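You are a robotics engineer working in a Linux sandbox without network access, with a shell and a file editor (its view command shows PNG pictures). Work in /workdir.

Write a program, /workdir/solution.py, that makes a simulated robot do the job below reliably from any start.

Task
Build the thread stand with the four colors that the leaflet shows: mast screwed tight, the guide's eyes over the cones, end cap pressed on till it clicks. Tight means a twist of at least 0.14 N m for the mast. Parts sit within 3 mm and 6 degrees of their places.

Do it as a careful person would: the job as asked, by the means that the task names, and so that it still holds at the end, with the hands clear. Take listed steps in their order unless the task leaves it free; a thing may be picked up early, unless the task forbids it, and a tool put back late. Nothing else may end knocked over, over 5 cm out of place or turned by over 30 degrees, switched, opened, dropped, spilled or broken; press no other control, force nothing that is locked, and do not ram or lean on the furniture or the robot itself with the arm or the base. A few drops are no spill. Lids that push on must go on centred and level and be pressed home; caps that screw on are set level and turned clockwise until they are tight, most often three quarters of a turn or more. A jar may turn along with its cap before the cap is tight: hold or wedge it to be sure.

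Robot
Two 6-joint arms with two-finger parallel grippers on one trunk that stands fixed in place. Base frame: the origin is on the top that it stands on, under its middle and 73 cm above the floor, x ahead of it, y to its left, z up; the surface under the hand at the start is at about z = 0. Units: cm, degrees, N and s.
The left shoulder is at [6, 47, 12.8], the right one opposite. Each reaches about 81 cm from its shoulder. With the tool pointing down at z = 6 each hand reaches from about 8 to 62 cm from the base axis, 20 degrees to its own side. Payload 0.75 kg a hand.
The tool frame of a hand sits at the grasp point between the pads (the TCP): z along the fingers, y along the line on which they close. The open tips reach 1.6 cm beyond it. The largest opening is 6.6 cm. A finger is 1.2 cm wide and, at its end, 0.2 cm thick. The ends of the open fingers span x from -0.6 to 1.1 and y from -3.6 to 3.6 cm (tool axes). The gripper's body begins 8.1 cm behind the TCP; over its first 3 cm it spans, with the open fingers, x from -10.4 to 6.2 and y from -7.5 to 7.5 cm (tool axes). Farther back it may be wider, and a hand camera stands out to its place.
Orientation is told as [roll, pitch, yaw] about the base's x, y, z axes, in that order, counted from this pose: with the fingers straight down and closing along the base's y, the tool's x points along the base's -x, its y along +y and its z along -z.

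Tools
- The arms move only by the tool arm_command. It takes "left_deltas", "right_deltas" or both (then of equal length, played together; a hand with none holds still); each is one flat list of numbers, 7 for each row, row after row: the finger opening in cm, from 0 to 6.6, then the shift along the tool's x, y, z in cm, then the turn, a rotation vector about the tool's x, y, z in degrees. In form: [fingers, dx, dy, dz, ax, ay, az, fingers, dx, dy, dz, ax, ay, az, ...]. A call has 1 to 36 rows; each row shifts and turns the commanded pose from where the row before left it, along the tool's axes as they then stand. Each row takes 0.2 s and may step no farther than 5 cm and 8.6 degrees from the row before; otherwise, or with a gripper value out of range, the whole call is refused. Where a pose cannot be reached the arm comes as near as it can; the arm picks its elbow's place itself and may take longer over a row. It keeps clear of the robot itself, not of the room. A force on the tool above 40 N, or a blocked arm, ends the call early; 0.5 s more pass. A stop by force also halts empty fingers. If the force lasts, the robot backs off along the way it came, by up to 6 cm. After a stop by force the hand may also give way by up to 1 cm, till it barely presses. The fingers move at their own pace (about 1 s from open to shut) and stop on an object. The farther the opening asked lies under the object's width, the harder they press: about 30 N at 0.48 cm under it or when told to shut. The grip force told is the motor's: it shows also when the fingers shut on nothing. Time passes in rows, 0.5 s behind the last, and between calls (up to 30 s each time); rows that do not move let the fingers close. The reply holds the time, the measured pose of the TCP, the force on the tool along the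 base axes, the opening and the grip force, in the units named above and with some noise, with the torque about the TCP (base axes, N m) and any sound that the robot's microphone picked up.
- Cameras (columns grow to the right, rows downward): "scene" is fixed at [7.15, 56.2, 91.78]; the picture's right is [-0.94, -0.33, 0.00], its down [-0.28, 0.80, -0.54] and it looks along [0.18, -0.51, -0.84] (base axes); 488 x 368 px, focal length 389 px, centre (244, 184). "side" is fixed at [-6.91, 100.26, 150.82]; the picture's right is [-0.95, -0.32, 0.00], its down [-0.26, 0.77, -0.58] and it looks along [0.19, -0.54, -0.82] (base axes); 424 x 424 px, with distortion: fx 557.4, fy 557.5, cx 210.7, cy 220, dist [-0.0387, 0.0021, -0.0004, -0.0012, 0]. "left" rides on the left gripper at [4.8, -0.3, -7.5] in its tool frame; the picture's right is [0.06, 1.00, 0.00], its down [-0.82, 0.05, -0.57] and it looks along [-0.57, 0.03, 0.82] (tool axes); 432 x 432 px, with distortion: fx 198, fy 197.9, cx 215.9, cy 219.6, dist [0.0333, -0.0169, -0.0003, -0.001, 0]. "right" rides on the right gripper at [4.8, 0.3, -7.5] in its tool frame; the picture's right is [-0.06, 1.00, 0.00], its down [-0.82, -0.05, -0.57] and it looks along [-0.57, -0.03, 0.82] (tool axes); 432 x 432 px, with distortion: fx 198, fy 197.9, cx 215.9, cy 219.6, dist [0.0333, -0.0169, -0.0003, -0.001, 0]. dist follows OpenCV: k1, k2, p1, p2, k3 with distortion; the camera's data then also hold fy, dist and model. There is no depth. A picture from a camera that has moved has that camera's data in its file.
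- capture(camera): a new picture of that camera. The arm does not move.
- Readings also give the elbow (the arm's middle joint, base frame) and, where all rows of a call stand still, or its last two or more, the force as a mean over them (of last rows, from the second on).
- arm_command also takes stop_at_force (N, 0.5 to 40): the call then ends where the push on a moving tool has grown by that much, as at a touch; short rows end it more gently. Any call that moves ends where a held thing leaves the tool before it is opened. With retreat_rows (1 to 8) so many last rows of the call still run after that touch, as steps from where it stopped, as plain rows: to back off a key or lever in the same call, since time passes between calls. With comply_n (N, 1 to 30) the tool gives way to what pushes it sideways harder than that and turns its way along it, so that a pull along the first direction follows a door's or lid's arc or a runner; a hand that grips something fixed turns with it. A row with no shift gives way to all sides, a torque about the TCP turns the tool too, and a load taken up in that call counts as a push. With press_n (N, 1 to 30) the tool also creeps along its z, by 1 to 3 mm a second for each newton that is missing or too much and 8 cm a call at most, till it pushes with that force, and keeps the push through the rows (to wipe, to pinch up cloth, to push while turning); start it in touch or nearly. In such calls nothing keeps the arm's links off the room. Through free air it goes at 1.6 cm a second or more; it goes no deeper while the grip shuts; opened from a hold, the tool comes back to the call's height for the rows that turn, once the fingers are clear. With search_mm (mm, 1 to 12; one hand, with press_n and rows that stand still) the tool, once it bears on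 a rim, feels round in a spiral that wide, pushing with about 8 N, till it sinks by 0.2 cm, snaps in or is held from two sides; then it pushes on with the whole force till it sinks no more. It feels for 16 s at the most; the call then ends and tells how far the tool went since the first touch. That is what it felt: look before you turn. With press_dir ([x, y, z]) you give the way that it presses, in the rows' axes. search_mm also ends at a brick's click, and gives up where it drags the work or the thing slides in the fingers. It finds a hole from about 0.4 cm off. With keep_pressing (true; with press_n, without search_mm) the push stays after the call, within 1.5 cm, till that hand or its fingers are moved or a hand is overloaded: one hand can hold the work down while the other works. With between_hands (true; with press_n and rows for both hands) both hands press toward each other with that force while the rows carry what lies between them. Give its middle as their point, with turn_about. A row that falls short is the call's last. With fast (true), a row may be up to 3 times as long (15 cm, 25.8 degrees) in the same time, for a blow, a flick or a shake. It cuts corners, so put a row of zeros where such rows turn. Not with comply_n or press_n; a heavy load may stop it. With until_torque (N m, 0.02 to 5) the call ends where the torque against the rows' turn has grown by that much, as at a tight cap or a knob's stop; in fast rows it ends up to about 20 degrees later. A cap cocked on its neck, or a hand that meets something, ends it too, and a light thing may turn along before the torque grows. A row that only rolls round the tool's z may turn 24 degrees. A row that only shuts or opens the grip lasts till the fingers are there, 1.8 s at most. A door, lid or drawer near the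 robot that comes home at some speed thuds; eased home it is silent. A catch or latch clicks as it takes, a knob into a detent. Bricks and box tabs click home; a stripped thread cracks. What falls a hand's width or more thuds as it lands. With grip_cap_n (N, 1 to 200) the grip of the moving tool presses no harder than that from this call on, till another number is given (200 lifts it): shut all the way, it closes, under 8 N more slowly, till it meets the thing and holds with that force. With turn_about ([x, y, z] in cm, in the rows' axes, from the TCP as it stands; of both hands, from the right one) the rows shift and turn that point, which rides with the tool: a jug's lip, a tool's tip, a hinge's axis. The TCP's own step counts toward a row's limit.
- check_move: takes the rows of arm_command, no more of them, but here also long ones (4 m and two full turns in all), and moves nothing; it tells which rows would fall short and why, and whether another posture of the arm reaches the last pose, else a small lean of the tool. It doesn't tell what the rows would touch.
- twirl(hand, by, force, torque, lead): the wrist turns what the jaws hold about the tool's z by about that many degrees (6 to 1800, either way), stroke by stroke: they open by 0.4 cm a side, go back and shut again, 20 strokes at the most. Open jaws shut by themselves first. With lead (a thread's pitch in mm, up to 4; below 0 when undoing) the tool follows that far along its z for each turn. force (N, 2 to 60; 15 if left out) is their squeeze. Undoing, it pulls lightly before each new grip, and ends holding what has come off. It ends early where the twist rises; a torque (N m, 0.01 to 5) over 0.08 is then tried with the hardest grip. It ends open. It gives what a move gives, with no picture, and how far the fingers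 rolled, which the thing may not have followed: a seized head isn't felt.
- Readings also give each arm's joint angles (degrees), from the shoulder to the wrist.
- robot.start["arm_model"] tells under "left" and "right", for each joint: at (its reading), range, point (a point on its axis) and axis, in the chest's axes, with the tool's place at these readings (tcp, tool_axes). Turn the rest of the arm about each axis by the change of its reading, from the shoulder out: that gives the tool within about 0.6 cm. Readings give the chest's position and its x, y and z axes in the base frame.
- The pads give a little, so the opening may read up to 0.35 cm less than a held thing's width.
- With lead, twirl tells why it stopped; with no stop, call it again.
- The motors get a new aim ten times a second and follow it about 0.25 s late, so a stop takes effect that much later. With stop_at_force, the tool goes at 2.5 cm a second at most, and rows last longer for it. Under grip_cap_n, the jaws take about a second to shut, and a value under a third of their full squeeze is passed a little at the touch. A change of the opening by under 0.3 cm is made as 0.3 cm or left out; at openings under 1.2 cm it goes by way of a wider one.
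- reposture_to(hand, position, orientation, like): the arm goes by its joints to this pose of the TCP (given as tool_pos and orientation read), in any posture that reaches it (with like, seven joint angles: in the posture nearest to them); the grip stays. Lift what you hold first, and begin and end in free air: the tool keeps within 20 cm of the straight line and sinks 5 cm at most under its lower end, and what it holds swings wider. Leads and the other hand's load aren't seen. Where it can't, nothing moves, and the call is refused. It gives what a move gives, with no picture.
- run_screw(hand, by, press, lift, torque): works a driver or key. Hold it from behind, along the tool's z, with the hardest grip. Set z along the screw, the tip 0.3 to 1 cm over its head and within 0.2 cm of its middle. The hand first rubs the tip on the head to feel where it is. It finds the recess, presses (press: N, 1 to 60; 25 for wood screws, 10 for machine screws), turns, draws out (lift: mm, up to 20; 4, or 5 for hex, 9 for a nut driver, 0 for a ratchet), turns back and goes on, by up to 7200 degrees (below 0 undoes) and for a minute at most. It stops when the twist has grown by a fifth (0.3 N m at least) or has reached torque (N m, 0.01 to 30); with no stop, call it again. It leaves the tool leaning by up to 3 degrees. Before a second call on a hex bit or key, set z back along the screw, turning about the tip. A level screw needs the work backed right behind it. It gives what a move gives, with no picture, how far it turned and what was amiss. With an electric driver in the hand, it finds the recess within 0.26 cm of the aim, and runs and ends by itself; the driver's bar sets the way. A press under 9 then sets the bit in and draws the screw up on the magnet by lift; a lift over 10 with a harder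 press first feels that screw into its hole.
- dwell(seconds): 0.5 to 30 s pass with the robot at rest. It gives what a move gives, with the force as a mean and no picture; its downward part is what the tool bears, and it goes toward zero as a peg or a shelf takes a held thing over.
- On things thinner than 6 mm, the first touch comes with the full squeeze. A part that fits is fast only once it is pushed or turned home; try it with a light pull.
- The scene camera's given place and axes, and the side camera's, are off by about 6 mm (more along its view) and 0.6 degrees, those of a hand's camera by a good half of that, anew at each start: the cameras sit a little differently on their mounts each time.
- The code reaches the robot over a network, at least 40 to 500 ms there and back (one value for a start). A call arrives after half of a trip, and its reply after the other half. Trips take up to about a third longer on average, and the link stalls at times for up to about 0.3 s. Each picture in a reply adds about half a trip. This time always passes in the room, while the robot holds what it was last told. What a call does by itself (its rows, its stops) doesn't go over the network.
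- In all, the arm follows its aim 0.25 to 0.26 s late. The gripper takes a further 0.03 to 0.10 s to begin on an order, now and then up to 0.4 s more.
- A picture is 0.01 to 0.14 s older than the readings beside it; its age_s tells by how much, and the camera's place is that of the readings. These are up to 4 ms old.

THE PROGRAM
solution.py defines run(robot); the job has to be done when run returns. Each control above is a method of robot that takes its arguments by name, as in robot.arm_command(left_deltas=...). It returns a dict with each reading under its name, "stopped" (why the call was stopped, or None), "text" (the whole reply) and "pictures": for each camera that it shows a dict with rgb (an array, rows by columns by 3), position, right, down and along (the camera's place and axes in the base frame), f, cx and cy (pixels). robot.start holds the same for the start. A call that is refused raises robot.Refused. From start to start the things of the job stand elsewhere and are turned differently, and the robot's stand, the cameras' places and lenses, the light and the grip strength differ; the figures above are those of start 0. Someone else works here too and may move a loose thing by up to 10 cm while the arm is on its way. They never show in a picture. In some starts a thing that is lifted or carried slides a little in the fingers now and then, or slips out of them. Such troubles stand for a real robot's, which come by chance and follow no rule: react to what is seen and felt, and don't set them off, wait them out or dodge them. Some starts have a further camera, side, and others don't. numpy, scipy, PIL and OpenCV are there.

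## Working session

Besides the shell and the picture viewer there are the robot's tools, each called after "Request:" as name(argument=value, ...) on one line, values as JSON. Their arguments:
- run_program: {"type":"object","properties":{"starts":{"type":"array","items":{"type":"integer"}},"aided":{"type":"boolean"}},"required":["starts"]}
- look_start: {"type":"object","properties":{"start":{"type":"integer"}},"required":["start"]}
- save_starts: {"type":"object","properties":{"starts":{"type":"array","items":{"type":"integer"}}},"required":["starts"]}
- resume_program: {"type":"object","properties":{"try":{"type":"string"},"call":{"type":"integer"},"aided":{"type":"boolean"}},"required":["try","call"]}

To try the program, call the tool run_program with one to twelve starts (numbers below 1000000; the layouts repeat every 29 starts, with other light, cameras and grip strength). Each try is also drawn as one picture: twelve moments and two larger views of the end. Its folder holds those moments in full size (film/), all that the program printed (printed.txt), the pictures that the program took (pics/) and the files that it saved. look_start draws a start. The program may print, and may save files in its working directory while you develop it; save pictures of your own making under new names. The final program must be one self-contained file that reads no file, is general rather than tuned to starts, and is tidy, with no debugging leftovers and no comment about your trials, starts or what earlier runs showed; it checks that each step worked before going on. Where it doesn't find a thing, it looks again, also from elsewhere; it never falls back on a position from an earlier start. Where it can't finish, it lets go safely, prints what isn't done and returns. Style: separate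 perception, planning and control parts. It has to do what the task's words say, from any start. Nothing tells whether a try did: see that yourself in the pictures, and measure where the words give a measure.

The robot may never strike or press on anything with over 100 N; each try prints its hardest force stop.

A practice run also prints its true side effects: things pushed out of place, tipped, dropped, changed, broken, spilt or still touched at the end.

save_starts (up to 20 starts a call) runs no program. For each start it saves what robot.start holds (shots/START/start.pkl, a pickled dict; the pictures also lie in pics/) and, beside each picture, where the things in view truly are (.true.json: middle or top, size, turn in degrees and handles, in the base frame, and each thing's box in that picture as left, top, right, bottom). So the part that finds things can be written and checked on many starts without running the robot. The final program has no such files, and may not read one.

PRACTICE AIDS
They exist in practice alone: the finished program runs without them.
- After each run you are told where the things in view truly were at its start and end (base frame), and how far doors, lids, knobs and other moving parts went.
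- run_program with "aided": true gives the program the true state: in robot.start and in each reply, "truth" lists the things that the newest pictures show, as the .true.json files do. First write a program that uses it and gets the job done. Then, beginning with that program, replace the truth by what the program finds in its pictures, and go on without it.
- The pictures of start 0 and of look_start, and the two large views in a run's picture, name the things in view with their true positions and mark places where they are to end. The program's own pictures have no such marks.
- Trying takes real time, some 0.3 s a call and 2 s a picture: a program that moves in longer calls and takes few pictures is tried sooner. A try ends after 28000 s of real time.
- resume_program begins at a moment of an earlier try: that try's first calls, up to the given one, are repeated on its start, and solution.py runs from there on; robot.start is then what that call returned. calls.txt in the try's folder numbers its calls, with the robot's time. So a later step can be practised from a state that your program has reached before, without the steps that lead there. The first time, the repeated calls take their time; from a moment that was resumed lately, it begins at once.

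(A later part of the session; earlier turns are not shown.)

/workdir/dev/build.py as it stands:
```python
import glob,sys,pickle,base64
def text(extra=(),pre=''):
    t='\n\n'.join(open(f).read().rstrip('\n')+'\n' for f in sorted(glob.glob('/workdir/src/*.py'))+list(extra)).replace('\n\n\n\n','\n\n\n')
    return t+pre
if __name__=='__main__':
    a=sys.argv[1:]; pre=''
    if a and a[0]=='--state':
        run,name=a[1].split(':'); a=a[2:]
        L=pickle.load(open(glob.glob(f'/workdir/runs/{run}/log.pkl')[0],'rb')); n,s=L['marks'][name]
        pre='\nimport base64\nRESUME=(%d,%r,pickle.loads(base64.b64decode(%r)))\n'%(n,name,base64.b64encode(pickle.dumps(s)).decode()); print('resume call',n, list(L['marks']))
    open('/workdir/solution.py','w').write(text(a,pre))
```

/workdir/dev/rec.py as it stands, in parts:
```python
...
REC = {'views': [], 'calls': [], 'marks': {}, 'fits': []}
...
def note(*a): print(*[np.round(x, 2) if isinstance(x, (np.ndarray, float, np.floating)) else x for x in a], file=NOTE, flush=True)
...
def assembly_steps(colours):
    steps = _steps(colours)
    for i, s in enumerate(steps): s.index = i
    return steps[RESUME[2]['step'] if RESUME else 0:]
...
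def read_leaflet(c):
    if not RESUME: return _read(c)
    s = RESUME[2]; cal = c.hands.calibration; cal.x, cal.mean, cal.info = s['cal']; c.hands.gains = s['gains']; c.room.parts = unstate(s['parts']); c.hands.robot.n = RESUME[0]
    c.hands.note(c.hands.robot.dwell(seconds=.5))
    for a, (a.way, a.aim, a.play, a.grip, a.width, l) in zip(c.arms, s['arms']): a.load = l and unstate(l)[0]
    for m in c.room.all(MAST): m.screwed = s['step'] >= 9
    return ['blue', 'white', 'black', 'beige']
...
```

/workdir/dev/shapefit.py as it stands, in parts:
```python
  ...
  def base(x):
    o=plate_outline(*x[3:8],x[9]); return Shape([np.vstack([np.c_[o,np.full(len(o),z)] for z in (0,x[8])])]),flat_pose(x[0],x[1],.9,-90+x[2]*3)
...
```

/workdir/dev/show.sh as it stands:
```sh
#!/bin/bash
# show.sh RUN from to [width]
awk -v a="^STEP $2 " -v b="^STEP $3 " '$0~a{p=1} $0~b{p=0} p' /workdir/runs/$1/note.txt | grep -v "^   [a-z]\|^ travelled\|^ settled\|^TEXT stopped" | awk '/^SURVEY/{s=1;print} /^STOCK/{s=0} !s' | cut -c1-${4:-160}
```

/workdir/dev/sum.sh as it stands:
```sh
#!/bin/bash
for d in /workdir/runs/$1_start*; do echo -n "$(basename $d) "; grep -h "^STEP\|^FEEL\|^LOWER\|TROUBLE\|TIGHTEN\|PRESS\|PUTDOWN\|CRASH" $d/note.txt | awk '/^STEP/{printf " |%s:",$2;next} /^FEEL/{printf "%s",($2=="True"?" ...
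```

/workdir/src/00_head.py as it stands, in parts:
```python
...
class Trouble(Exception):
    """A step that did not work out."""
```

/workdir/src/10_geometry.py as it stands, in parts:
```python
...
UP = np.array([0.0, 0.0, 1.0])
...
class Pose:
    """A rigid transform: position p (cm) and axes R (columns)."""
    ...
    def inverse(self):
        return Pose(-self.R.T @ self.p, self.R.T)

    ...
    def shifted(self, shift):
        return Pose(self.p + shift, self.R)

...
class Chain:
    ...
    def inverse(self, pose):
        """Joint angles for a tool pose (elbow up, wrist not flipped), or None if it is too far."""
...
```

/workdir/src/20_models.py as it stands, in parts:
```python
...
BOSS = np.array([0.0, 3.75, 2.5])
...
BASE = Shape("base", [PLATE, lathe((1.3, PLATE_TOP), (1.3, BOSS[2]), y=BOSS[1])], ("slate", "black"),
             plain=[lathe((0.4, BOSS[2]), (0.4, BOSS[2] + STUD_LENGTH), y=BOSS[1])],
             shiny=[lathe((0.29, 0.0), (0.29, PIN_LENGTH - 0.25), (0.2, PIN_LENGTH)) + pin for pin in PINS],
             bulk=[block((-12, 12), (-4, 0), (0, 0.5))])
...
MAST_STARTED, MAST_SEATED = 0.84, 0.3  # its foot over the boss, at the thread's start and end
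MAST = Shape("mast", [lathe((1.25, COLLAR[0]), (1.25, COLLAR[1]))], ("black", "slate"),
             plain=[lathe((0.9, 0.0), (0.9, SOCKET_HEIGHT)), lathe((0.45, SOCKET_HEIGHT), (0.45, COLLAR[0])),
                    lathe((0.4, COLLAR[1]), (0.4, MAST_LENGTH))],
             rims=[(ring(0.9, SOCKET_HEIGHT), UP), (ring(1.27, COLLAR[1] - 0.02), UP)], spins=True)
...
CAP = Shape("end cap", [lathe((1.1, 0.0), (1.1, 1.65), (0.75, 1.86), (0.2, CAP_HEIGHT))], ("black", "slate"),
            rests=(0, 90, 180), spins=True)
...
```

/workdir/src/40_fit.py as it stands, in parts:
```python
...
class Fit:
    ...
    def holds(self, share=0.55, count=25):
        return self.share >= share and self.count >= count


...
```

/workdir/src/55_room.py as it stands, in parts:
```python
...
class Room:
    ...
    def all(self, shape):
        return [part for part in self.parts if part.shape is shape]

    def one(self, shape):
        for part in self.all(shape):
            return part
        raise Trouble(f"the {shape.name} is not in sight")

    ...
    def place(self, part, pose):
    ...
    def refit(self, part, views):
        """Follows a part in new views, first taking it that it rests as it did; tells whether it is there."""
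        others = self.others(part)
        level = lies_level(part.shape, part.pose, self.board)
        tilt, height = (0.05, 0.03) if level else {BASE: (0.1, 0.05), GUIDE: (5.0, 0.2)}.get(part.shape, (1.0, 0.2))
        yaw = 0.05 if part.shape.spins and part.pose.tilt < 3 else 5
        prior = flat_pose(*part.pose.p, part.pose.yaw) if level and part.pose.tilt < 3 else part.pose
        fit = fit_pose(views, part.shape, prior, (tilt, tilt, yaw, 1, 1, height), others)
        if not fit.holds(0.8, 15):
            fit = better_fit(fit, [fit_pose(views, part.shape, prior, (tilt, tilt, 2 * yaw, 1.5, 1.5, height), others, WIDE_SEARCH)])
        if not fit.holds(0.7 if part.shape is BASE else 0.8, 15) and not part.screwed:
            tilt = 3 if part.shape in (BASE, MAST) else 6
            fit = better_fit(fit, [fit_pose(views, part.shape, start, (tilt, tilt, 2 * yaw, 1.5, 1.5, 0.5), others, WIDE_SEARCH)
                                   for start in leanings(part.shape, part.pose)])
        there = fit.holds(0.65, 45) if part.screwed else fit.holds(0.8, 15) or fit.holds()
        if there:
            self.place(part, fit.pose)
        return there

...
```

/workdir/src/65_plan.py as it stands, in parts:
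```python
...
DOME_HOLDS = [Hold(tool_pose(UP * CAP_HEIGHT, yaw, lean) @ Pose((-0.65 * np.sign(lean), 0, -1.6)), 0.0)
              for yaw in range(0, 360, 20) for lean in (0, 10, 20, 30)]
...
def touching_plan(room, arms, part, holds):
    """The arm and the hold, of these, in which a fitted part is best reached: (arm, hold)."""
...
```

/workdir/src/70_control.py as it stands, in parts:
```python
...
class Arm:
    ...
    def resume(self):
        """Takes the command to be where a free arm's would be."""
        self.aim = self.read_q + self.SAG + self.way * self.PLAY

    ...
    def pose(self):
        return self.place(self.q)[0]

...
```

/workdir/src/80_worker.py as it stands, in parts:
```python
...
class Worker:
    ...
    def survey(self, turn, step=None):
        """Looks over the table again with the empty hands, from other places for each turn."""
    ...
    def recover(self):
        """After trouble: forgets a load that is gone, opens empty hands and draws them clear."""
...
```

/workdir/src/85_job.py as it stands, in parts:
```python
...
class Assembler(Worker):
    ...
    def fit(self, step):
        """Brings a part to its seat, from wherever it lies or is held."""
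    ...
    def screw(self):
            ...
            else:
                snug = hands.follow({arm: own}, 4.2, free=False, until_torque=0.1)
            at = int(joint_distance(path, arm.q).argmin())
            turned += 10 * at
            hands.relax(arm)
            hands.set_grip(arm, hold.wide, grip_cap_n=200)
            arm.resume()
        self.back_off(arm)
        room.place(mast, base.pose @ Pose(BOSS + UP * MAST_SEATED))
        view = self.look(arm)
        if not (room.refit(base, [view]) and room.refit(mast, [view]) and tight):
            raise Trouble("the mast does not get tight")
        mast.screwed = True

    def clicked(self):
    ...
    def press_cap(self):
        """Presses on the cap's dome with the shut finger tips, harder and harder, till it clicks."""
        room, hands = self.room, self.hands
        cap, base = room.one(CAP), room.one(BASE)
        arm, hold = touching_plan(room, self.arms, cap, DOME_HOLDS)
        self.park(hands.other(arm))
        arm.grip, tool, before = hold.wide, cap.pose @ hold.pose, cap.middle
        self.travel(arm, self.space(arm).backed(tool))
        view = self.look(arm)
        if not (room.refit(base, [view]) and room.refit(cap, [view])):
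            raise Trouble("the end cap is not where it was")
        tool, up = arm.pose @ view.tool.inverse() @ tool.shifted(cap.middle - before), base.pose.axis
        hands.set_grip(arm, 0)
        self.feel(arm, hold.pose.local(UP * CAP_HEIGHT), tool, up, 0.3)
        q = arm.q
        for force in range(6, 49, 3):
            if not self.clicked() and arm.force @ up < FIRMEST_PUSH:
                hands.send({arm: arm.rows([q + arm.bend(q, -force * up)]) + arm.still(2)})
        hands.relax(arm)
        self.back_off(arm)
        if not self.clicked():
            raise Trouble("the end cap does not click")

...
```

```bash
cd /workdir && python3 - <<'E'
def sub(f,a,b):
    t=open(f).read(); assert t.count(a)==1,(f,a,t.count(a)); open(f,'w').write(t.replace(a,b))
sub('src/55_room.py','''        if not fit.holds(0.7 if part.shape is BASE else 0.8, 15) and not part.screwed:''','''        if not (part.screwed or fit.holds(0.55 if part.shape is BASE else 0.8, 15)):''')
sub('src/85_job.py','''        cap, base = room.one(CAP), room.one(BASE)
        arm, hold = touching_plan(room, self.arms, cap, DOME_HOLDS)''','''        cap, up = room.one(CAP), room.one(BASE).pose.axis
        arm, hold = touching_plan(room, self.arms, cap, DOME_HOLDS)''')
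sub('src/85_job.py','''        if not (room.refit(base, [view]) and room.refit(cap, [view])):
            raise Trouble("the end cap is not where it was")
        tool, up = arm.pose @ view.tool.inverse() @ tool.shifted(cap.middle - before), base.pose.axis
''','''        if not room.refit(cap, [view]):
            raise Trouble("the end cap is not where it was")
        tool = arm.pose @ view.tool.inverse() @ tool.shifted(cap.middle - before + 0.2 * up)
''')
E
for s in 11 23; do dev/show.sh 034_start$s 8 9 150 | head -16; done; python3 dev/build.py --state 034_start11:insert8 dev/rec.py
```

```text
STEP 8 mast MB 267
PICK mast left lean 0 p[27.28 41.59  2.54] t0.1/-100 y179.7 q [ 15. -26. 117.  -0.  90.   4.]
  #235 394.6s  l n15 [26.73, 42.07, 28.5] [1.7, -0.1, -10.4] F[4.6, -0.1, 4.0] T[-0.03, 0.09, -0.02] g4.64/0 
 refit mast v63 1 p[27.21 41.62  2.62] t0.2/-122 y179.7 moved [-0.07  0.03  0.08] 0.97/152 
  #237 396.8s  l n5 [27.01, 42.13, 22.38] [2.1, 1.8, -11.6] F[0.3, 0.1, 3.8] T[-0.01, 0.11, 0.02] g4.64/0 
  #238 397.7s  l n1 [26.97, 42.08, 22.14] [2.0, 2.3, -11.6] F[0.5, -0.5, 3.2] T[0.07, 0.0, 0.03] g4.64/0 
  #239 399.4s  l n2 [26.9, 41.93, 22.06] [1.9, 2.4, -11.6] F[1.9, -0.3, 4.5] T[-0.11, 0.15, 0.0] g2.48/23 
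  #240 401.7s  l n6 [26.81, 42.05, 25.75] [1.7, 2.9, -11.6] F[-0.2, -0.1, -0.8] T[0.01, 0.07, -0.02] g0.72/23 stopped in row 6 (left hand): the held t
TROUBLE stopped in row 6 (left hand): the held thing left the tool; the commanded pose is now the measured one ['outer', 'pick', 'slide', 'follow', 's
  #241 402.6s {'grip_cap_n': 200} l n1 [26.81, 42.05, 25.75] [1.7, 2.9, -11.6] F[-0.1, -0.7, 0.7] T[0.02, 0.09, 0.01] g0.72/23 r n1 [24.41, -36.34, 33
SURVEY 0
STOCK 14 board [34.68  1.86 -0.09] 
  #260 439.1s  r n10 [24.62, -36.13, 33.53] [0.3, -0.2, 20.6] F[5.2, 2.0, 4.7] T[0.17, -0.12, 0.04] g6.59/0 
INSERT left q [ 70.  26.  51.  -0. 104.   3.]
  #261 442.8s  l n13 [22.26, 2.99, 27.64] [1.8, 2.7, -67.1] F[-4.8, 12.9, -6.7] T[-0.05, 0.03, 0.02] g0.72/24 
 load v72 slid [ 0.85 -0.52  0.11] turned [-1.07 -1.85 -0.04] 0.86/37   g0.72
STEP 8 mast MB 267
PICK mast left lean 0 p[26.91 51.24  2.53] t0.1/-117 y-89.7 q [-11. -28. 118.  -0.  90.   7.]
  #240 362.8s  l n17 [27.82, 51.4, 28.15] [2.2, -2.3, 16.5] F[0.0, -0.1, 3.1] T[0.06, 0.17, -0.01] g4.59/0 
 refit mast v63 1 p[26.82 51.19  2.57] t0.1/-67 y-89.7 moved [-0.09 -0.05  0.04] 0.90/144 
  #242 364.8s  l n5 [27.54, 51.39, 22.98] [1.4, -3.2, 16.5] F[4.2, 0.9, 1.5] T[0.05, 0.17, 0.03] g4.59/0 
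  #243 365.6s  l n1 [27.75, 51.61, 21.94] [1.6, -1.9, 16.4] F[0.2, -0.6, 2.6] T[-0.02, 0.16, 0.02] g4.59/0 
  #244 366.4s  l n1 [27.52, 51.51, 22.48] [1.5, -2.5, 16.5] F[1.1, 0.8, -2.7] T[-0.01, -0.14, 0.0] g4.59/0 
  #245 367.2s  l n1 [27.81, 51.56, 21.99] [1.6, -1.8, 16.4] F[1.1, -0.7, 2.1] T[-0.03, 0.12, -0.03] g4.59/0 
  #246 368.1s  l n1 [27.53, 51.61, 22.45] [1.9, -2.6, 16.4] F[1.3, 0.9, -3.3] T[0.06, -0.14, -0.02] g4.59/0 
  #247 369.5s  l n2 [27.49, 51.59, 22.56] [1.8, -2.8, 16.4] F[1.8, 0.0, 0.6] T[0.01, -0.05, 0.03] g2.49/30 
  #248 371.6s  l n6 [27.65, 51.6, 25.73] [1.4, -2.0, 16.8] F[0.8, 0.0, 0.7] T[-0.04, 0.18, 0.01] g0.69/30 stopped in row 5 (left hand): the held thing
TROUBLE stopped in row 5 (left hand): the held thing left the tool; the commanded pose is now the measured one ['outer', 'pick', 'slide', 'follow', 's
  #249 372.4s {'grip_cap_n': 200} l n1 [27.65, 51.6, 25.72] [1.4, -2.0, 16.8] F[0.7, 0.7, 0.8] T[-0.08, 0.15, 0.02] g0.69/30 r n1 [24.61, -35.95, 33.4
SURVEY 0
STOCK 14 board [34.31 11.48 -0.09] 
  #268 406.4s  r n10 [24.84, -35.78, 33.43] [2.7, -0.7, 21.9] F[4.6, 2.3, 3.0] T[0.1, -0.08, 0.02] g6.57/0 
resume call 260 ['step0', 'insert0', 'step1', 'insert1', 'step2', 'insert2', 'step3', 'insert3', 'step4', 'insert4', 'step5', 'insert5', 'step6', 'insert6', 'step7', 'insert7', 'step8', 'insert8']
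```

```bash
cd /workdir && python3 - <<'E'
def sub(f,a,b):
    t=open(f).read(); assert t.count(a)==1,(f,a,t.count(a)); open(f,'w').write(t.replace(a,b))
sub('dev/build.py',"run,name=a[1].split(':'); a=a[2:]","run,name,*at=a[1].split(':'); a=a[2:]")
sub('dev/build.py',"n,s=L['marks'][name]\n","n,s=L['marks'][name]\n        if at: n=int(at[0]); s['recover']=True\n")
sub('dev/rec.py',"""    for m in c.room.all(MAST): m.screwed""","""    if s.get('recover'):
        for a in c.arms:
            a.way = np.zeros(6); a.resume()
            if a.load: a.aim = a.read_q.copy()
        REC['step'] = s['step']; c.recover(); c.survey(0, assembly_steps(['blue', 'white', 'black', 'beige'])[0])
    for m in c.room.all(MAST): m.screwed""")
E
python3 dev/build.py --state 034_start11:insert8:240 dev/rec.py; sed -n 238,242p runs/034_start11/calls.txt | cut -c1-150
```

```text
resume call 240 ['step0', 'insert0', 'step1', 'insert1', 'step2', 'insert2', 'step3', 'insert3', 'step4', 'insert4', 'step5', 'insert5', 'step6', 'insert6', 'step7', 'insert7', 'step8', 'insert8']
238 397.7 s arm_command
239 399.4 s arm_command
240 401.7 s arm_command
241 402.6 s arm_command
242 404.5 s arm_command
```

Request:
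resume_program(try="034_start11", call=240)

```text
start 11: the program ran to its end; ended at 918 s after 308 calls; force stops 0; side effects: none; picture: runs/036_start11/film.png
truly, at the start (base frame, cm): cone stand base middle [26.0, 1.6, 4.8], turned 72.0 degrees; cone holder middle [44.1, 36.6, 3.0], turned 103.0 degrees; cone holder middle [26.0, 32.8, 3.0], turned -90.0 degrees; cone holder middle [34.8, 24.0, 3.0], turned -90.0 degrees; cone holder middle [40.4, 46.6, 3.0], turned 80.0 degrees; blue thread cone middle [33.1, -32.3, 6.1], turned 99.0 degrees; white thread cone middle [43.6, -29.1, 6.1], turned -146.0 degrees; black thread cone middle [32.2, -41.6, 6.1], turned 92.0 degrees; beige thread cone middle [35.0, -19.5, 6.1], turned -90.0 degrees; thread guide middle [43.4, 4.7, 1.6], turned -93.0 degrees; mast middle [27.0, 41.8, 13.8], turned -90.0 degrees; end cap middle [41.5, 27.9, 1.9], turned 123.0 degrees; green work board middle [34.5, 2.0, 0.5], turned -90.0 degrees; red thread cone middle [26.0, -28.5, 6.1], turned -90.0 degrees; leaflet middle [62.7, 14.0, 13.3], turned -90.0 degrees; peg block middle [27.0, 41.8, 2.5], turned -90.0 degrees
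truly, at the end (base frame, cm): cone stand base middle [26.0, 1.6, 4.8], turned 72.0 degrees; cone holder middle [27.1, -2.6, 4.6], turned 39.0 degrees; cone holder middle [31.9, 11.5, 4.6], turned -178.0 degrees; cone holder middle [24.8, -9.8, 4.6], turned -91.0 degrees; cone holder middle [29.5, 4.4, 4.6], turned 15.0 degrees; blue thread cone middle [24.9, -9.7, 8.1], turned 178.0 degrees; white thread cone middle [27.1, -2.6, 8.1], turned -102.0 degrees; black thread cone middle [29.4, 4.4, 8.1], turned 113.0 degrees; beige thread cone middle [31.9, 11.4, 8.1], turned -31.0 degrees; thread guide middle [25.2, 1.9, 24.4], turned 72.0 degrees; mast middle [22.5, 2.8, 15.0], turned -23.0 degrees; end cap middle [22.5, 2.8, 26.1], turned 100.0 degrees; red thread cone middle [26.0, -28.5, 6.1], turned -90.0 degrees; peg block middle [26.9, 41.5, 2.5], turned -90.0 degrees
The leaflet shows: blue, white, black, beige
end cap: the fingers did not close on the end cap as they should
The thread stand is built.
```

```bash
cd /workdir; dev/sum.sh 036; head -12 runs/036_start11/note.txt | cut -c1-150;  dev/show.sh 036_start11 8 9 150 | grep -v "^  #" | sed 's/ h \[.*side/ side/; s/side \[.*\]//' | head -50; dev/show.sh 036_start11 10 11 170 | head -32
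```

```text
036_start11  |8:------+TT |9:>+ |10:!+-PT CALLS 548 MB 214 cpu 32.12
      1 TROUBLE the fingers did not close on the end cap as they should ['persist', 'do', 'fit', 'pick']
  #241 402.9s {'seconds': 0.5} 
  #242 404.1s {'grip_cap_n': 200} l n1 [26.82, 42.04, 25.74] [1.7, 2.9, -11.6] F[-2.1, -0.1, -1.0] T[0.01, 0.03, -0.02] g0.72/23 r n1 [24.42, -36.35, 
 load v0 slid [-0.   -0.2   2.53] turned [-0.37 -0.69 -0.01] 0.85/46 WIDE  g0.72
SURVEY 0
  #244 407.5s  l n5 [25.22, 36.63, 32.7] [1.7, 1.7, -20.3] F[-2.4, 2.5, -5.7] T[0.0, -0.18, -0.03] g0.72/23 
 travelled left [ 0.31  0.12 -0.26]
  #245 409.9s  r n8 [27.03, -17.04, 31.45] [0.0, 1.2, 35.0] F[-3.8, -6.3, -5.1] T[0.06, -0.02, 0.06] g6.59/0 
 travelled right [ 0.16  0.05 -0.57]
  #246 410.9s  r n1 [26.78, -17.22, 32.34] [0.3, 0.2, 35.0] F[2.1, 3.3, -0.5] T[0.01, 0.06, 0.06] g6.59/0 
  #248 413.8s  r n9 [30.93, -18.85, 31.78] [0.4, 12.2, 80.5] F[-5.7, -7.6, -6.7] T[0.2, -0.08, 0.03] g6.59/0 
  #250 420.2s  r n26 [29.79, -24.17, 32.35] [-0.2, 0.1, -99.7] F[5.5, 6.7, 5.8] T[-0.18, 0.1, -0.04] g6.59/0 
  #252 424.1s  r n14 [25.88, -18.39, 32.31] [0.3, -14.4, -10.4] F[1.9, 3.3, 4.4] T[-0.13, 0.19, -0.03] g6.59/0 
STEP 8 mast MB 161
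INSERT left q [ 69.  25.  48.   1. 105. 122.]
 blind v9 g0.72
 load v10 slid [-0.02  0.06  0.09] turned [ 0.31 -0.03  0.01] 0.90/43 WIDE  g0.72
 refit base v10 1 p[26.21  1.46  0.9 ] t0.3/-172 y71.9 moved [-0.02  0.    0.  ] 0.98/88 
FEEL False off [-0.05  0.01]  
 blind v11 g0.72
 load v12 slid [-0.01 -0.   -0.03] turned [0.66 0.36 0.02] 0.94/47 WIDE  g0.72
 refit base v12 1 p[26.21  1.48  0.91] t0.3/-173 y71.8 moved [-0.01  0.02  0.  ] 0.98/88 
AIMED [0.04 0.   0.  ]
FEEL False off [-0.12  0.04]  Fz 19.4
 blind v13 g0.72
 load v14 slid [ 0.03 -0.   -0.01] turned [-0.88 -0.17 -0.03] 0.92/46 WIDE  g0.72
 refit base v14 1 p[26.2   1.48  0.91] t0.3/-173 y71.9 moved [-0.   -0.01  0.  ] 0.97/88 
AIMED [0.04 0.   0.  ]
FEEL False off [-0.09 -0.01]  Fz 18.6
 blind v15 g0.72
 load v16 slid [-0.02 -0.    0.02] turned [-0.28  0.54 -0.01] 0.93/43 WIDE  g0.72
 refit base v16 1 p[26.2   1.48  0.92] t0.3/-173 y71.8 moved [0.   0.01 0.01] 0.98/89 
AIMED [0.08 0.   0.  ]
FEEL False off [-0.07 -0.04]  Fz 6.2
 blind v17 g0.72
 load v18 slid [-0.04 -0.02  0.05] turned [0.81 0.96 0.01] 0.92/47 WIDE  g0.72
 refit base v18 1 p[26.21  1.49  0.92] t0.3/-173 y71.8 moved [0.01 0.01 0.  ] 0.98/88 
AIMED [0.08 0.04 0.  ]
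FEEL False off [0.14 0.05]  Fz -1.1
 blind v19 g0.72
 load v20 slid [0.05 0.02 0.06] turned [0.3  0.52 0.01] 0.87/45 WIDE  g0.72
 refit base v20 1 p[26.18  1.51  0.92] t0.3/-173 y71.7 moved [-0.03  0.02  0.  ] 0.97/88 
AIMED [0.08 0.   0.  ]
FEEL False off [0.1  0.03]  Fz 3.1
 blind v21 g0.72
 load v22 slid [-0.03  0.02  0.13] turned [-0.1  -0.11  0.  ] 0.90/112 WIDE  g0.72
 refit base v22 1 p[26.18  1.51  0.92] t0.3/-173 y71.7 moved [0. 0. 0.] 0.97/87 
AIMED [ 0.04 -0.08  0.  ]
FEEL True off [0.25 0.05]  Fz -5.2
 blind v23 g0.72
 blind v24 g0.72
LOWER True [0.64 0.58 0.22] F [  5.3 -15.6   8.4]
THREAD [   1.01   -5.07 -159.3 ] [ 0.11  0.2  -0.06] [0.23 0.09 0.05]
 refit mast v25 1 p[22.74  2.7   4.21] t0.1/-137 y-117.5 moved [ 0.14  0.01 -0.04] 0.78/104 0.79/106 
 refit base v25 1 p[26.17  1.53  0.93] t0.3/-173 y71.6 moved [-0.01  0.02  0.  ] 0.96/72 
SEATED mast p[ 0.03 -0.14 -0.04] t0.3/-78 y170.9
SCREW
 refit base v26 1 p[26.16  1.46  0.92] t0.3/-173 y71.8 moved [-0.01 -0.08 -0.  ] 0.98/117 
 refit mast v26 1 p[22.7   2.69  4.23] t0.0/-32 y-117.3 moved [-0.02  0.08  0.02] 0.87/131 
TIGHTEN True left [-0.24 -0.07  0.27] lean 0.49
 refit base v27 1 p[26.17  1.5   0.92] t0.3/-173 y71.6 moved [ 0.01  0.04 -0.  ] 0.98/86 
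 refit mast v27 1 p[22.71  2.62  3.69] t0.0/34 y71.6 moved [ 0.11 -0.06 -0.01] 0.85/111 
STEP 10 end cap MB 194
  #455 782.9s  l n16 [40.66, 30.38, 9.4] [-0.3, -23.3, -80.6] F[1.8, -0.6, 3.8] T[0.05, 0.15, -0.09] g6.61/0 
  #457 786.0s  l n10 [39.33, 28.99, 9.52] [1.8, -24.3, -31.0] F[5.7, -2.1, -1.0] T[0.03, 0.17, 0.04] g6.61/0 
  #459 789.1s  l n10 [39.27, 27.23, 9.28] [2.3, -25.7, 19.1] F[-4.4, 4.6, -1.0] T[-0.17, -0.03, -0.03] g6.61/0 
INSPECTED p[41.75 27.73  0.89] t0.0/-179 y-0.0
PICK end cap left lean 10 p[41.75 27.73  0.89] t0.0/-179 y-0.0 q [ 28.  14. 113.   0.  43.  -1.]
  #461 793.1s  l n11 [40.52, 28.68, 8.71] [1.9, -8.6, -30.6] F[-5.7, 3.5, -0.9] T[-0.04, -0.17, -0.05] g4.19/0 
 refit end cap v42 1 p[41.76 27.73  0.88] t0.0/160 y0.0 moved [ 0.01 -0.   -0.01] 0.98/42 
  #463 795.2s  l n5 [41.35, 28.11, 3.24] [1.4, -8.6, -31.6] F[0.3, -0.8, 2.4] T[0.13, 0.14, 0.0] g4.19/0 
  #464 796.1s  l n1 [41.37, 28.12, 2.88] [1.4, -8.8, -31.6] F[1.0, -0.5, 2.2] T[0.09, 0.16, 0.01] g4.19/0 
  #465 797.7s  l n2 [41.31, 28.04, 2.83] [1.1, -8.8, -31.5] F[1.4, -1.0, 2.0] T[0.09, 0.15, 0.01] g0.00/18 
TROUBLE the fingers did not close on the end cap as they should ['persist', 'do', 'fit', 'outer', 'pick']
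  #466 798.7s {'grip_cap_n': 200} l n1 [41.29, 28.05, 2.81] [1.1, -8.8, -31.5] F[0.7, -0.4, 2.9] T[0.13, 0.11, -0.02] g0.00/18 r n1 [24.39, -36.35, 33.35] [0.0, -0.9, 20.
  #467 799.8s  l n2 [41.21, 28.07, 2.77] [1.0, -8.6, -31.4] F[-0.7, -0.6, -1.8] T[-0.05, -0.19, -0.02] g0.00/18 
  #468 801.4s  l n2 [41.3, 28.0, 2.8] [1.0, -8.9, -31.4] F[4.3, -2.2, -1.3] T[0.1, 0.15, -0.02] g2.00/0 
  #469 803.3s  l n6 [40.39, 28.67, 8.88] [1.3, -9.0, -31.1] F[-0.3, -0.9, -4.0] T[-0.09, -0.15, 0.01] g2.00/0 
SURVEY 0
STOCK 15 board [34.69  1.86 -0.08] 
  #497 846.9s  r n10 [24.47, -36.31, 33.36] [0.2, -0.8, 20.5] F[3.8, 2.3, 4.7] T[0.14, -0.12, 0.05] g6.59/0 
  #498 849.7s  l n10 [39.0, 35.2, 9.5] [-0.3, -23.5, -74.9] F[1.9, 0.7, 4.0] T[0.08, 0.12, -0.08] g6.55/0 
  #500 852.9s  l n10 [37.7, 33.75, 9.61] [1.8, -24.4, -25.7] F[6.1, -2.0, 0.4] T[0.02, 0.16, 0.04] g6.55/0 
  #502 856.1s  l n10 [38.0, 31.91, 9.28] [2.5, -26.0, 24.6] F[-4.2, 4.5, -0.7] T[-0.17, -0.06, -0.07] g6.55/0 
INSPECTED p[40.25 32.65  0.88] t0.0/166 y0.0
PICK end cap left lean 10 p[40.25 32.65  0.88] t0.0/166 y0.0 q [ 22.   9. 121.   2.  41.  -9.]
  #504 860.0s  l n11 [38.97, 33.48, 8.63] [1.7, -8.5, -31.3] F[-5.2, 2.2, -1.6] T[0.02, -0.08, -0.02] g4.16/0 
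 refit end cap v62 1 p[40.24 32.65  0.88] t0.0/159 y0.0 moved [-0.01  0.   -0.01] 0.98/42 
  #506 862.2s  l n5 [39.72, 33.09, 3.4] [1.2, -8.7, -31.4] F[0.1, -1.4, 3.3] T[0.1, 0.18, -0.04] g4.16/0 
  #507 863.2s  l n1 [39.74, 32.99, 2.77] [0.9, -8.7, -31.2] F[0.9, -0.3, 4.2] T[0.09, 0.13, -0.05] g4.16/0 
  #508 864.7s  l n2 [39.67, 32.94, 2.73] [0.6, -8.7, -31.2] F[0.4, -0.7, 7.0] T[0.13, 0.13, -0.02] g2.09/23 
  #509 866.6s  l n6 [39.7, 32.95, 6.83] [0.7, -8.8, -31.4] F[-0.3, 0.7, -4.6] T[-0.07, -0.16, 0.04] g2.09/23 
 load v63 slid [-0.03 -0.16  0.13] turned [ 0.01  0.12 -0.03] 0.97/30   g2.09
INSERT left q [71. 17. 60. -3. 93. 17.]
```

```bash
cd /workdir; python3 dev/build.py --state 034_start23:insert8:248 dev/rec.py | cut -c1-30
```

```text
resume call 248 ['step0', 'ins
```

Request:
resume_program(try="034_start23", call=248)

```text
start 23: the program ran to its end; ended at 873 s after 297 calls; force stops 0; side effects: none; picture: runs/037_start23/film.png
truly, at the start (base frame, cm): cone stand base middle [23.2, 13.8, 4.8], turned 92.0 degrees; cone holder middle [46.6, 40.0, 3.0], turned -82.0 degrees; cone holder middle [26.7, 42.3, 3.0], turned -90.0 degrees; cone holder middle [34.2, 7.7, 3.0], turned 111.0 degrees; cone holder middle [43.1, 50.6, 3.0], turned 76.0 degrees; blue thread cone middle [36.4, -27.6, 6.1], turned 59.0 degrees; white thread cone middle [26.2, -10.0, 6.1], turned -90.0 degrees; black thread cone middle [42.4, -13.9, 6.1], turned -176.0 degrees; beige thread cone middle [35.2, -10.0, 6.1], turned -90.0 degrees; thread guide middle [43.6, 11.4, 1.6], turned -90.0 degrees; mast middle [27.7, 51.3, 13.8], turned -90.0 degrees; end cap middle [36.5, 56.4, 1.9], turned 156.0 degrees; red thread cone middle [26.2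, -19.0, 6.1], turned -90.0 degrees; green work board middle [34.9, 11.5, 0.5], turned -90.0 degrees; leaflet middle [62.2, 15.8, 13.3], turned -93.0 degrees; peg block middle [27.7, 51.3, 2.5], turned -90.0 degrees
truly, at the end (base frame, cm): cone stand base middle [23.2, 13.7, 4.8], turned 92.0 degrees; cone holder middle [25.9, 10.0, 4.6], turned -102.0 degrees; cone holder middle [25.3, 25.1, 4.6], turned -176.0 degrees; cone holder middle [25.6, 17.6, 4.6], turned 23.0 degrees; cone holder middle [26.2, 2.6, 4.6], turned 26.0 degrees; blue thread cone middle [26.3, 2.5, 8.1], turned 149.0 degrees; white thread cone middle [25.9, 9.9, 8.1], turned -66.0 degrees; black thread cone middle [25.7, 17.6, 8.1], turned -62.0 degrees; beige thread cone middle [25.3, 25.0, 8.1], turned -80.0 degrees; thread guide middle [20.5, 8.8, 6.4], turned 72.0 degrees; mast middle [19.5, 13.6, 15.0], turned -169.0 degrees; end cap middle [36.5, 56.4, 1.9], turned 156.0 degrees; red thread cone middle [26.2, -19.0, 6.1], turned -90.0 degrees; peg block middle [28.0, 49.9, 2.5], turned -91.0 degrees; green work board middle [34.9, 11.5, 0.5], turned -90.0 degrees
The leaflet shows: blue, white, black, beige
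thread guide: the thread guide is not where it was put
thread guide: there is no thread guide that can be brought to its seat
thread guide: there is no thread guide that can be brought to its seat
thread guide: there is no thread guide that can be brought to its seat
thread guide: there is no thread guide that can be brought to its seat
thread guide: there is no thread guide that can be brought to its seat
Stopped: gave up on the thread guide. Not done: thread guide, end cap.
```

```bash
cd /workdir; dev/sum.sh 037; head -4 runs/037_start23/note.txt | grep load | cut -c1-150;  dev/show.sh 037_start23 8 9 130 | grep -v "^  #\|blind\|refit base" | sed 's/ h \[.*side/ side/; s/side \[.*\]//' | head -30
```

```text
037_start23  |8:-+TT |9:+!!!!!!! CALLS 545 MB 233 cpu 38.42
      1 TROUBLE the thread guide is not where it was put ['do', 'fit', 'insert', 'release']
      5 TROUBLE there is no thread guide that can be brought to its seat ['persist', 'do', 'fit', 'grasp']
      1 TROUBLE gave up on the thread guide ['<module>', 'run', 'run', 'persist']
 load v0 slid [0.21 0.06 2.06] turned [-0.51 -0.98 -0.01] 0.93/57 WIDE  g0.69
STEP 8 mast MB 161
INSERT left q [70.  1. 82. -0. 97. -3.]
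 load v10 slid [-0.05  0.07  0.25] turned [-0.03 -0.21 -0.  ] 0.98/48 WIDE  g0.69
FEEL False off [ 0.07 -0.12] side [0.28 0.11 0.18 0
 load v12 slid [-0.    0.02 -0.03] turned [-0.24 -0.9  -0.02] 0.87/101 WIDE  g0.69
AIMED [0.   0.04 0.  ]
FEEL True off [-0.08  0.02] side [0.2  0.14 0.13 0.16 0.12 0
LOWER True [-0.49  0.78  0.22] F [ 2.  -4.8  5.7]
THREAD [   3.07   -5.46 -150.15] [-0.08  0.14 -0.06] [ 0.23 -0.01  0.08]
 refit mast v15 1 p[19.01 13.51  4.17] t0.2/-167 y-179.8 moved [ 0.14 -0.   -0.01] 0.84/118 
SEATED mast p[ 0.01 -0.2  -0.02] t0.2/-69 y87.6
SCREW
 refit mast v16 1 p[18.94 13.58  4.18] t0.2/-132 y-179.6 moved [-0.07  0.11  0.01] 0.86/128 
TIGHTEN True left [0.01 0.09 0.28] lean 0.42
 refit mast v17 1 p[18.69 14.04  3.37] t15.1/-68 y91.5 moved [-0.14  0.51 -0.28] 0.75/97 0.79/116 
```

```bash
cd /workdir; dev/show.sh 037_start23 9 10 170 | grep -v "^  #" | head -24; cd dev; python3 t61.py 037_start23:16,17,22
```

```text
STEP 9 thread guide MB 193
PICK thread guide left lean 0 p[45.84 11.52  0.92] t0.0/-88 y-90.1 q [  44.   38.   72.   -0.   70. -136.]
 refit thread guide v18 1 p[45.86 11.46  0.9 ] t0.0/38 y-90.0 moved [ 0.01 -0.06 -0.03] 0.95/303 
 load v19 slid [ 0.03 -0.03 -0.05] turned [ 0.26 -0.7   0.27] 0.97/213   g1.08
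INSERT left q [65.  2. 82. -0. 96. 68.]
 load v20 slid [-0.13 -0.05  0.08] turned [ 0.11 -0.2   0.15] 0.96/202   g1.08
 load v21 slid [ 0.03 -0.03  0.  ] turned [-0.05  0.07  0.03] 0.93/196   g1.08
 refit base v21 1 p[22.6  13.68  0.87] t0.4/-162 y92.6 moved [ 0.   -0.02 -0.01] 0.96/92 
 refit mast v21 1 p[18.75 14.13  3.44] t15.6/-68 y91.4 moved [0.06 0.12 0.07] 0.68/82 0.68/82 
FEEL True off [ 0.04 -0.06] h [ 0.62  0.43  0.18 -0.02 -0.24 -0.39 -0.77] side [0.2  0.07 0.04 0.01 0.04 0.07 0.04] Fz -0.8
 load v22 slid [-0.01  0.01  0.02] turned [-0.02 -0.02  0.01] 0.93/199   g1.08
 load v23 slid [-0.01  0.03 -0.04] turned [-0.08 -0.12  0.  ] 0.98/186   g1.08
LOWER True [ 0.06  0.01 -0.03] F [ 4.3 -8.4  2.9]
 refit thread guide v24 1 p[20.74  9.17 22.66] t0.4/-161 y92.6 moved [0. 0. 0.] 0.07/17 0.08/21 FAILED
TROUBLE the thread guide is not where it was put ['do', 'fit', 'outer', 'insert', 'release']
SURVEY 0
STOCK 14 board [34.33 11.5  -0.06] 
TROUBLE there is no thread guide that can be brought to its seat ['outer', 'persist', 'do', 'fit', 'grasp']
SURVEY 1
STOCK 14 board [34.34 11.51 -0.05] 
TROUBLE there is no thread guide that can be brought to its seat ['outer', 'persist', 'do', 'fit', 'grasp']
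SURVEY 2
STOCK 14 board [34.35 11.52 -0.05] 
TROUBLE there is no thread guide that can be brought to its seat ['outer', 'persist', 'do', 'fit', 'grasp']
```

View /workdir/v/m.png

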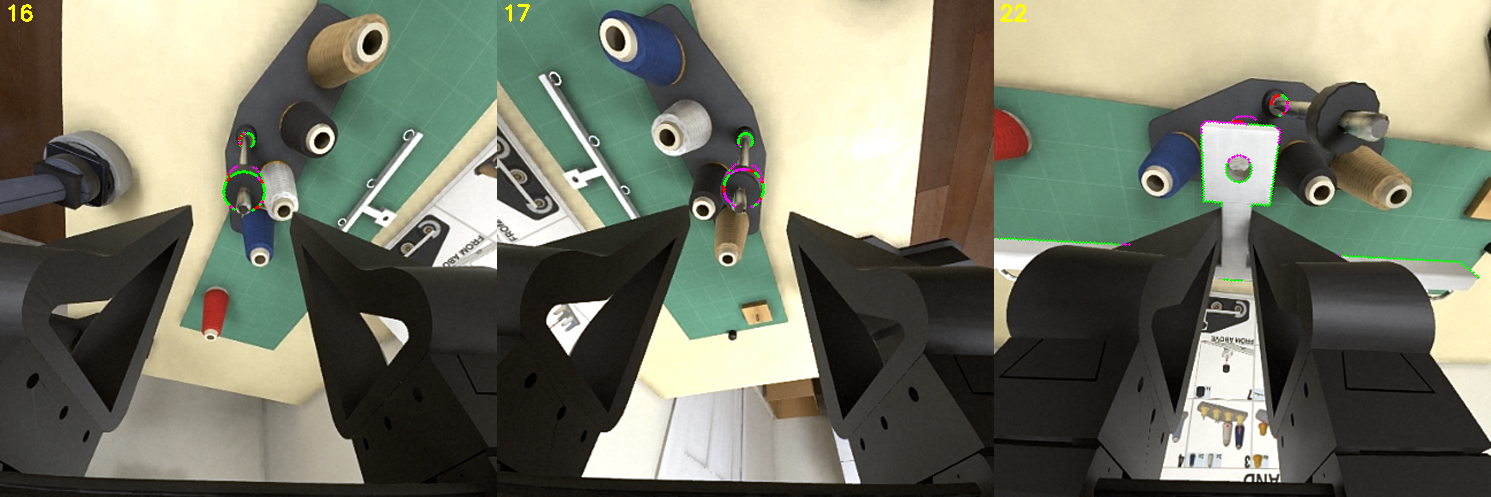

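```bash
cd /workdir; python3 - <<'E'
import glob,re,numpy as np
n=0;N=[]
for f in sorted(glob.glob('runs/03[0-7]_start*/note.txt')+glob.glob('runs/02[6-9]_start*/note.txt')):
    step=None
    for l in open(f):
        if l.startswith('STEP'): step=l.split()[1]
        if l.startswith(' refit mast'):
            n+=1; t=float(re.search(r' t([\d.]+)/',l).group(1)); sh=re.findall(r'(\d\.\d\d)/(\d+)',l)
            if not sh: continue
            if t>3.9 or 'FAILED' in l and step=='8': print(f[5:-9].replace('_start','/'),step,l.split()[2],'t',t,sh,'FAILED' in l)
            elif step=='8': N.append(float(sh[0][0]))
print(n,np.sort(N)[:14],len(N))
E
```

```text
029/0 8 v109 t 1.2 [('0.48', '27'), ('0.44', '27')] True
029/0 8 v126 t 1.2 [('0.37', '22'), ('0.45', '26')] True
029/0 8 v143 t 1.2 [('0.49', '29'), ('0.44', '26')] True
029/0 8 v177 t 0.1 [('0.38', '22'), ('0.43', '26')] True
030/0 8 v68 t 5.3 [('0.94', '61')] False
030/0 8 v69 t 5.4 [('0.94', '50')] False
030/0 8 v70 t 5.6 [('0.98', '40')] False
030/0 9 v73 t 5.6 [('0.91', '29')] False
034/11 8 v129 t 11.3 [('0.21', '28'), ('0.65', '76')] False
034/15 8 v66 t 4.7 [('0.87', '129')] False
034/15 8 v67 t 4.6 [('0.86', '142')] False
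034/15 8 v68 t 4.4 [('0.87', '132')] False
034/15 9 v72 t 4.4 [('0.55', '28'), ('0.96', '24')] True
034/15 9 v73 t 4.4 [('0.48', '28'), ('0.77', '23')] True
034/15 9 v74 t 7.1 [('0.74', '42'), ('0.93', '26')] False
034/23 8 v91 t 4.8 [('0.38', '51'), ('0.86', '126')] False
034/23 8 v92 t 4.4 [('0.49', '67'), ('0.92', '128')] False
034/23 9 v95 t 4.4 [('0.87', '86')] False
034/23 9 v97 t 4.4 [('0.19', '26'), ('0.47', '63')] True
034/23 9 v98 t 4.3 [('0.86', '160')] False
034/23 9 v103 t 4.3 [('0.90', '96')] False
034/23 9 v105 t 4.3 [('0.24', '34'), ('0.51', '71')] True
034/23 9 v106 t 4.2 [('0.81', '155')] False
034/23 9 v120 t 4.3 [('0.88', '92')] False
034/23 9 v121 t 9.9 [('0.00', '0'), ('0.76', '28')] False
034/5 8 v79 t 0.7 [('0.28', '49'), ('0.45', '50')] True
034/5 8 v80 t 0.7 [('0.14', '28'), ('0.27', '61')] True
034/6 8 v83 t 4.2 [('0.93', '126')] False
035/15 8 v95 t 4.7 [('0.76', '110'), ('0.76', '78')] False
035/15 8 v96 t 4.6 [('0.86', '143')] False
035/15 8 v97 t 4.5 [('0.79', '123'), ('0.78', '120')] False
035/15 9 v101 t 4.5 [('0.88', '141')] False
037/23 8 v17 t 15.1 [('0.75', '97'), ('0.79', '116')] False
037/23 9 v21 t 15.6 [('0.68', '82'), ('0.68', '82')] False
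268 [0.45 0.55 0.62 0.75 0.76 0.76 0.77 0.77 0.77 0.78 0.79 0.8  0.8  0.81] 139
```

```bash
cd /workdir && python3 - <<'E'
def sub(f,a,b):
    t=open(f).read(); assert t.count(a)==1,(f,a,t.count(a)); open(f,'w').write(t.replace(a,b))
sub('src/55_room.py','''        if not (part.screwed or fit.holds(0.55 if part.shape is BASE else 0.8, 15)):
            tilt = 3 if part.shape in (BASE, MAST) else 6
''','''        enough, tilt = (0.55, 3) if part.shape in (BASE, MAST) else (0.8, 6)
        if not (part.screwed or fit.holds(enough, 15)):
''')
sub('src/85_job.py','''        room.place(mast, base.pose @ Pose(BOSS + UP * MAST_SEATED))
''','''        room.place(mast, base.pose @ Pose(BOSS + UP * MAST_SEATED))
        mast.screwed = tight
''')
sub('src/85_job.py','''            raise Trouble("the mast does not get tight")
        mast.screwed = True
''','''            raise Trouble("the mast does not get tight")
''')
E
rm -rf src_old_038; cp -r src src_old_038; python3 dev/build.py dev/rec.py; python3 -c "print([(s,s%29) for s in range(100,113)])"
```

```text
[(100, 13), (101, 14), (102, 15), (103, 16), (104, 17), (105, 18), (106, 19), (107, 20), (108, 21), (109, 22), (110, 23), (111, 24), (112, 25)]
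```

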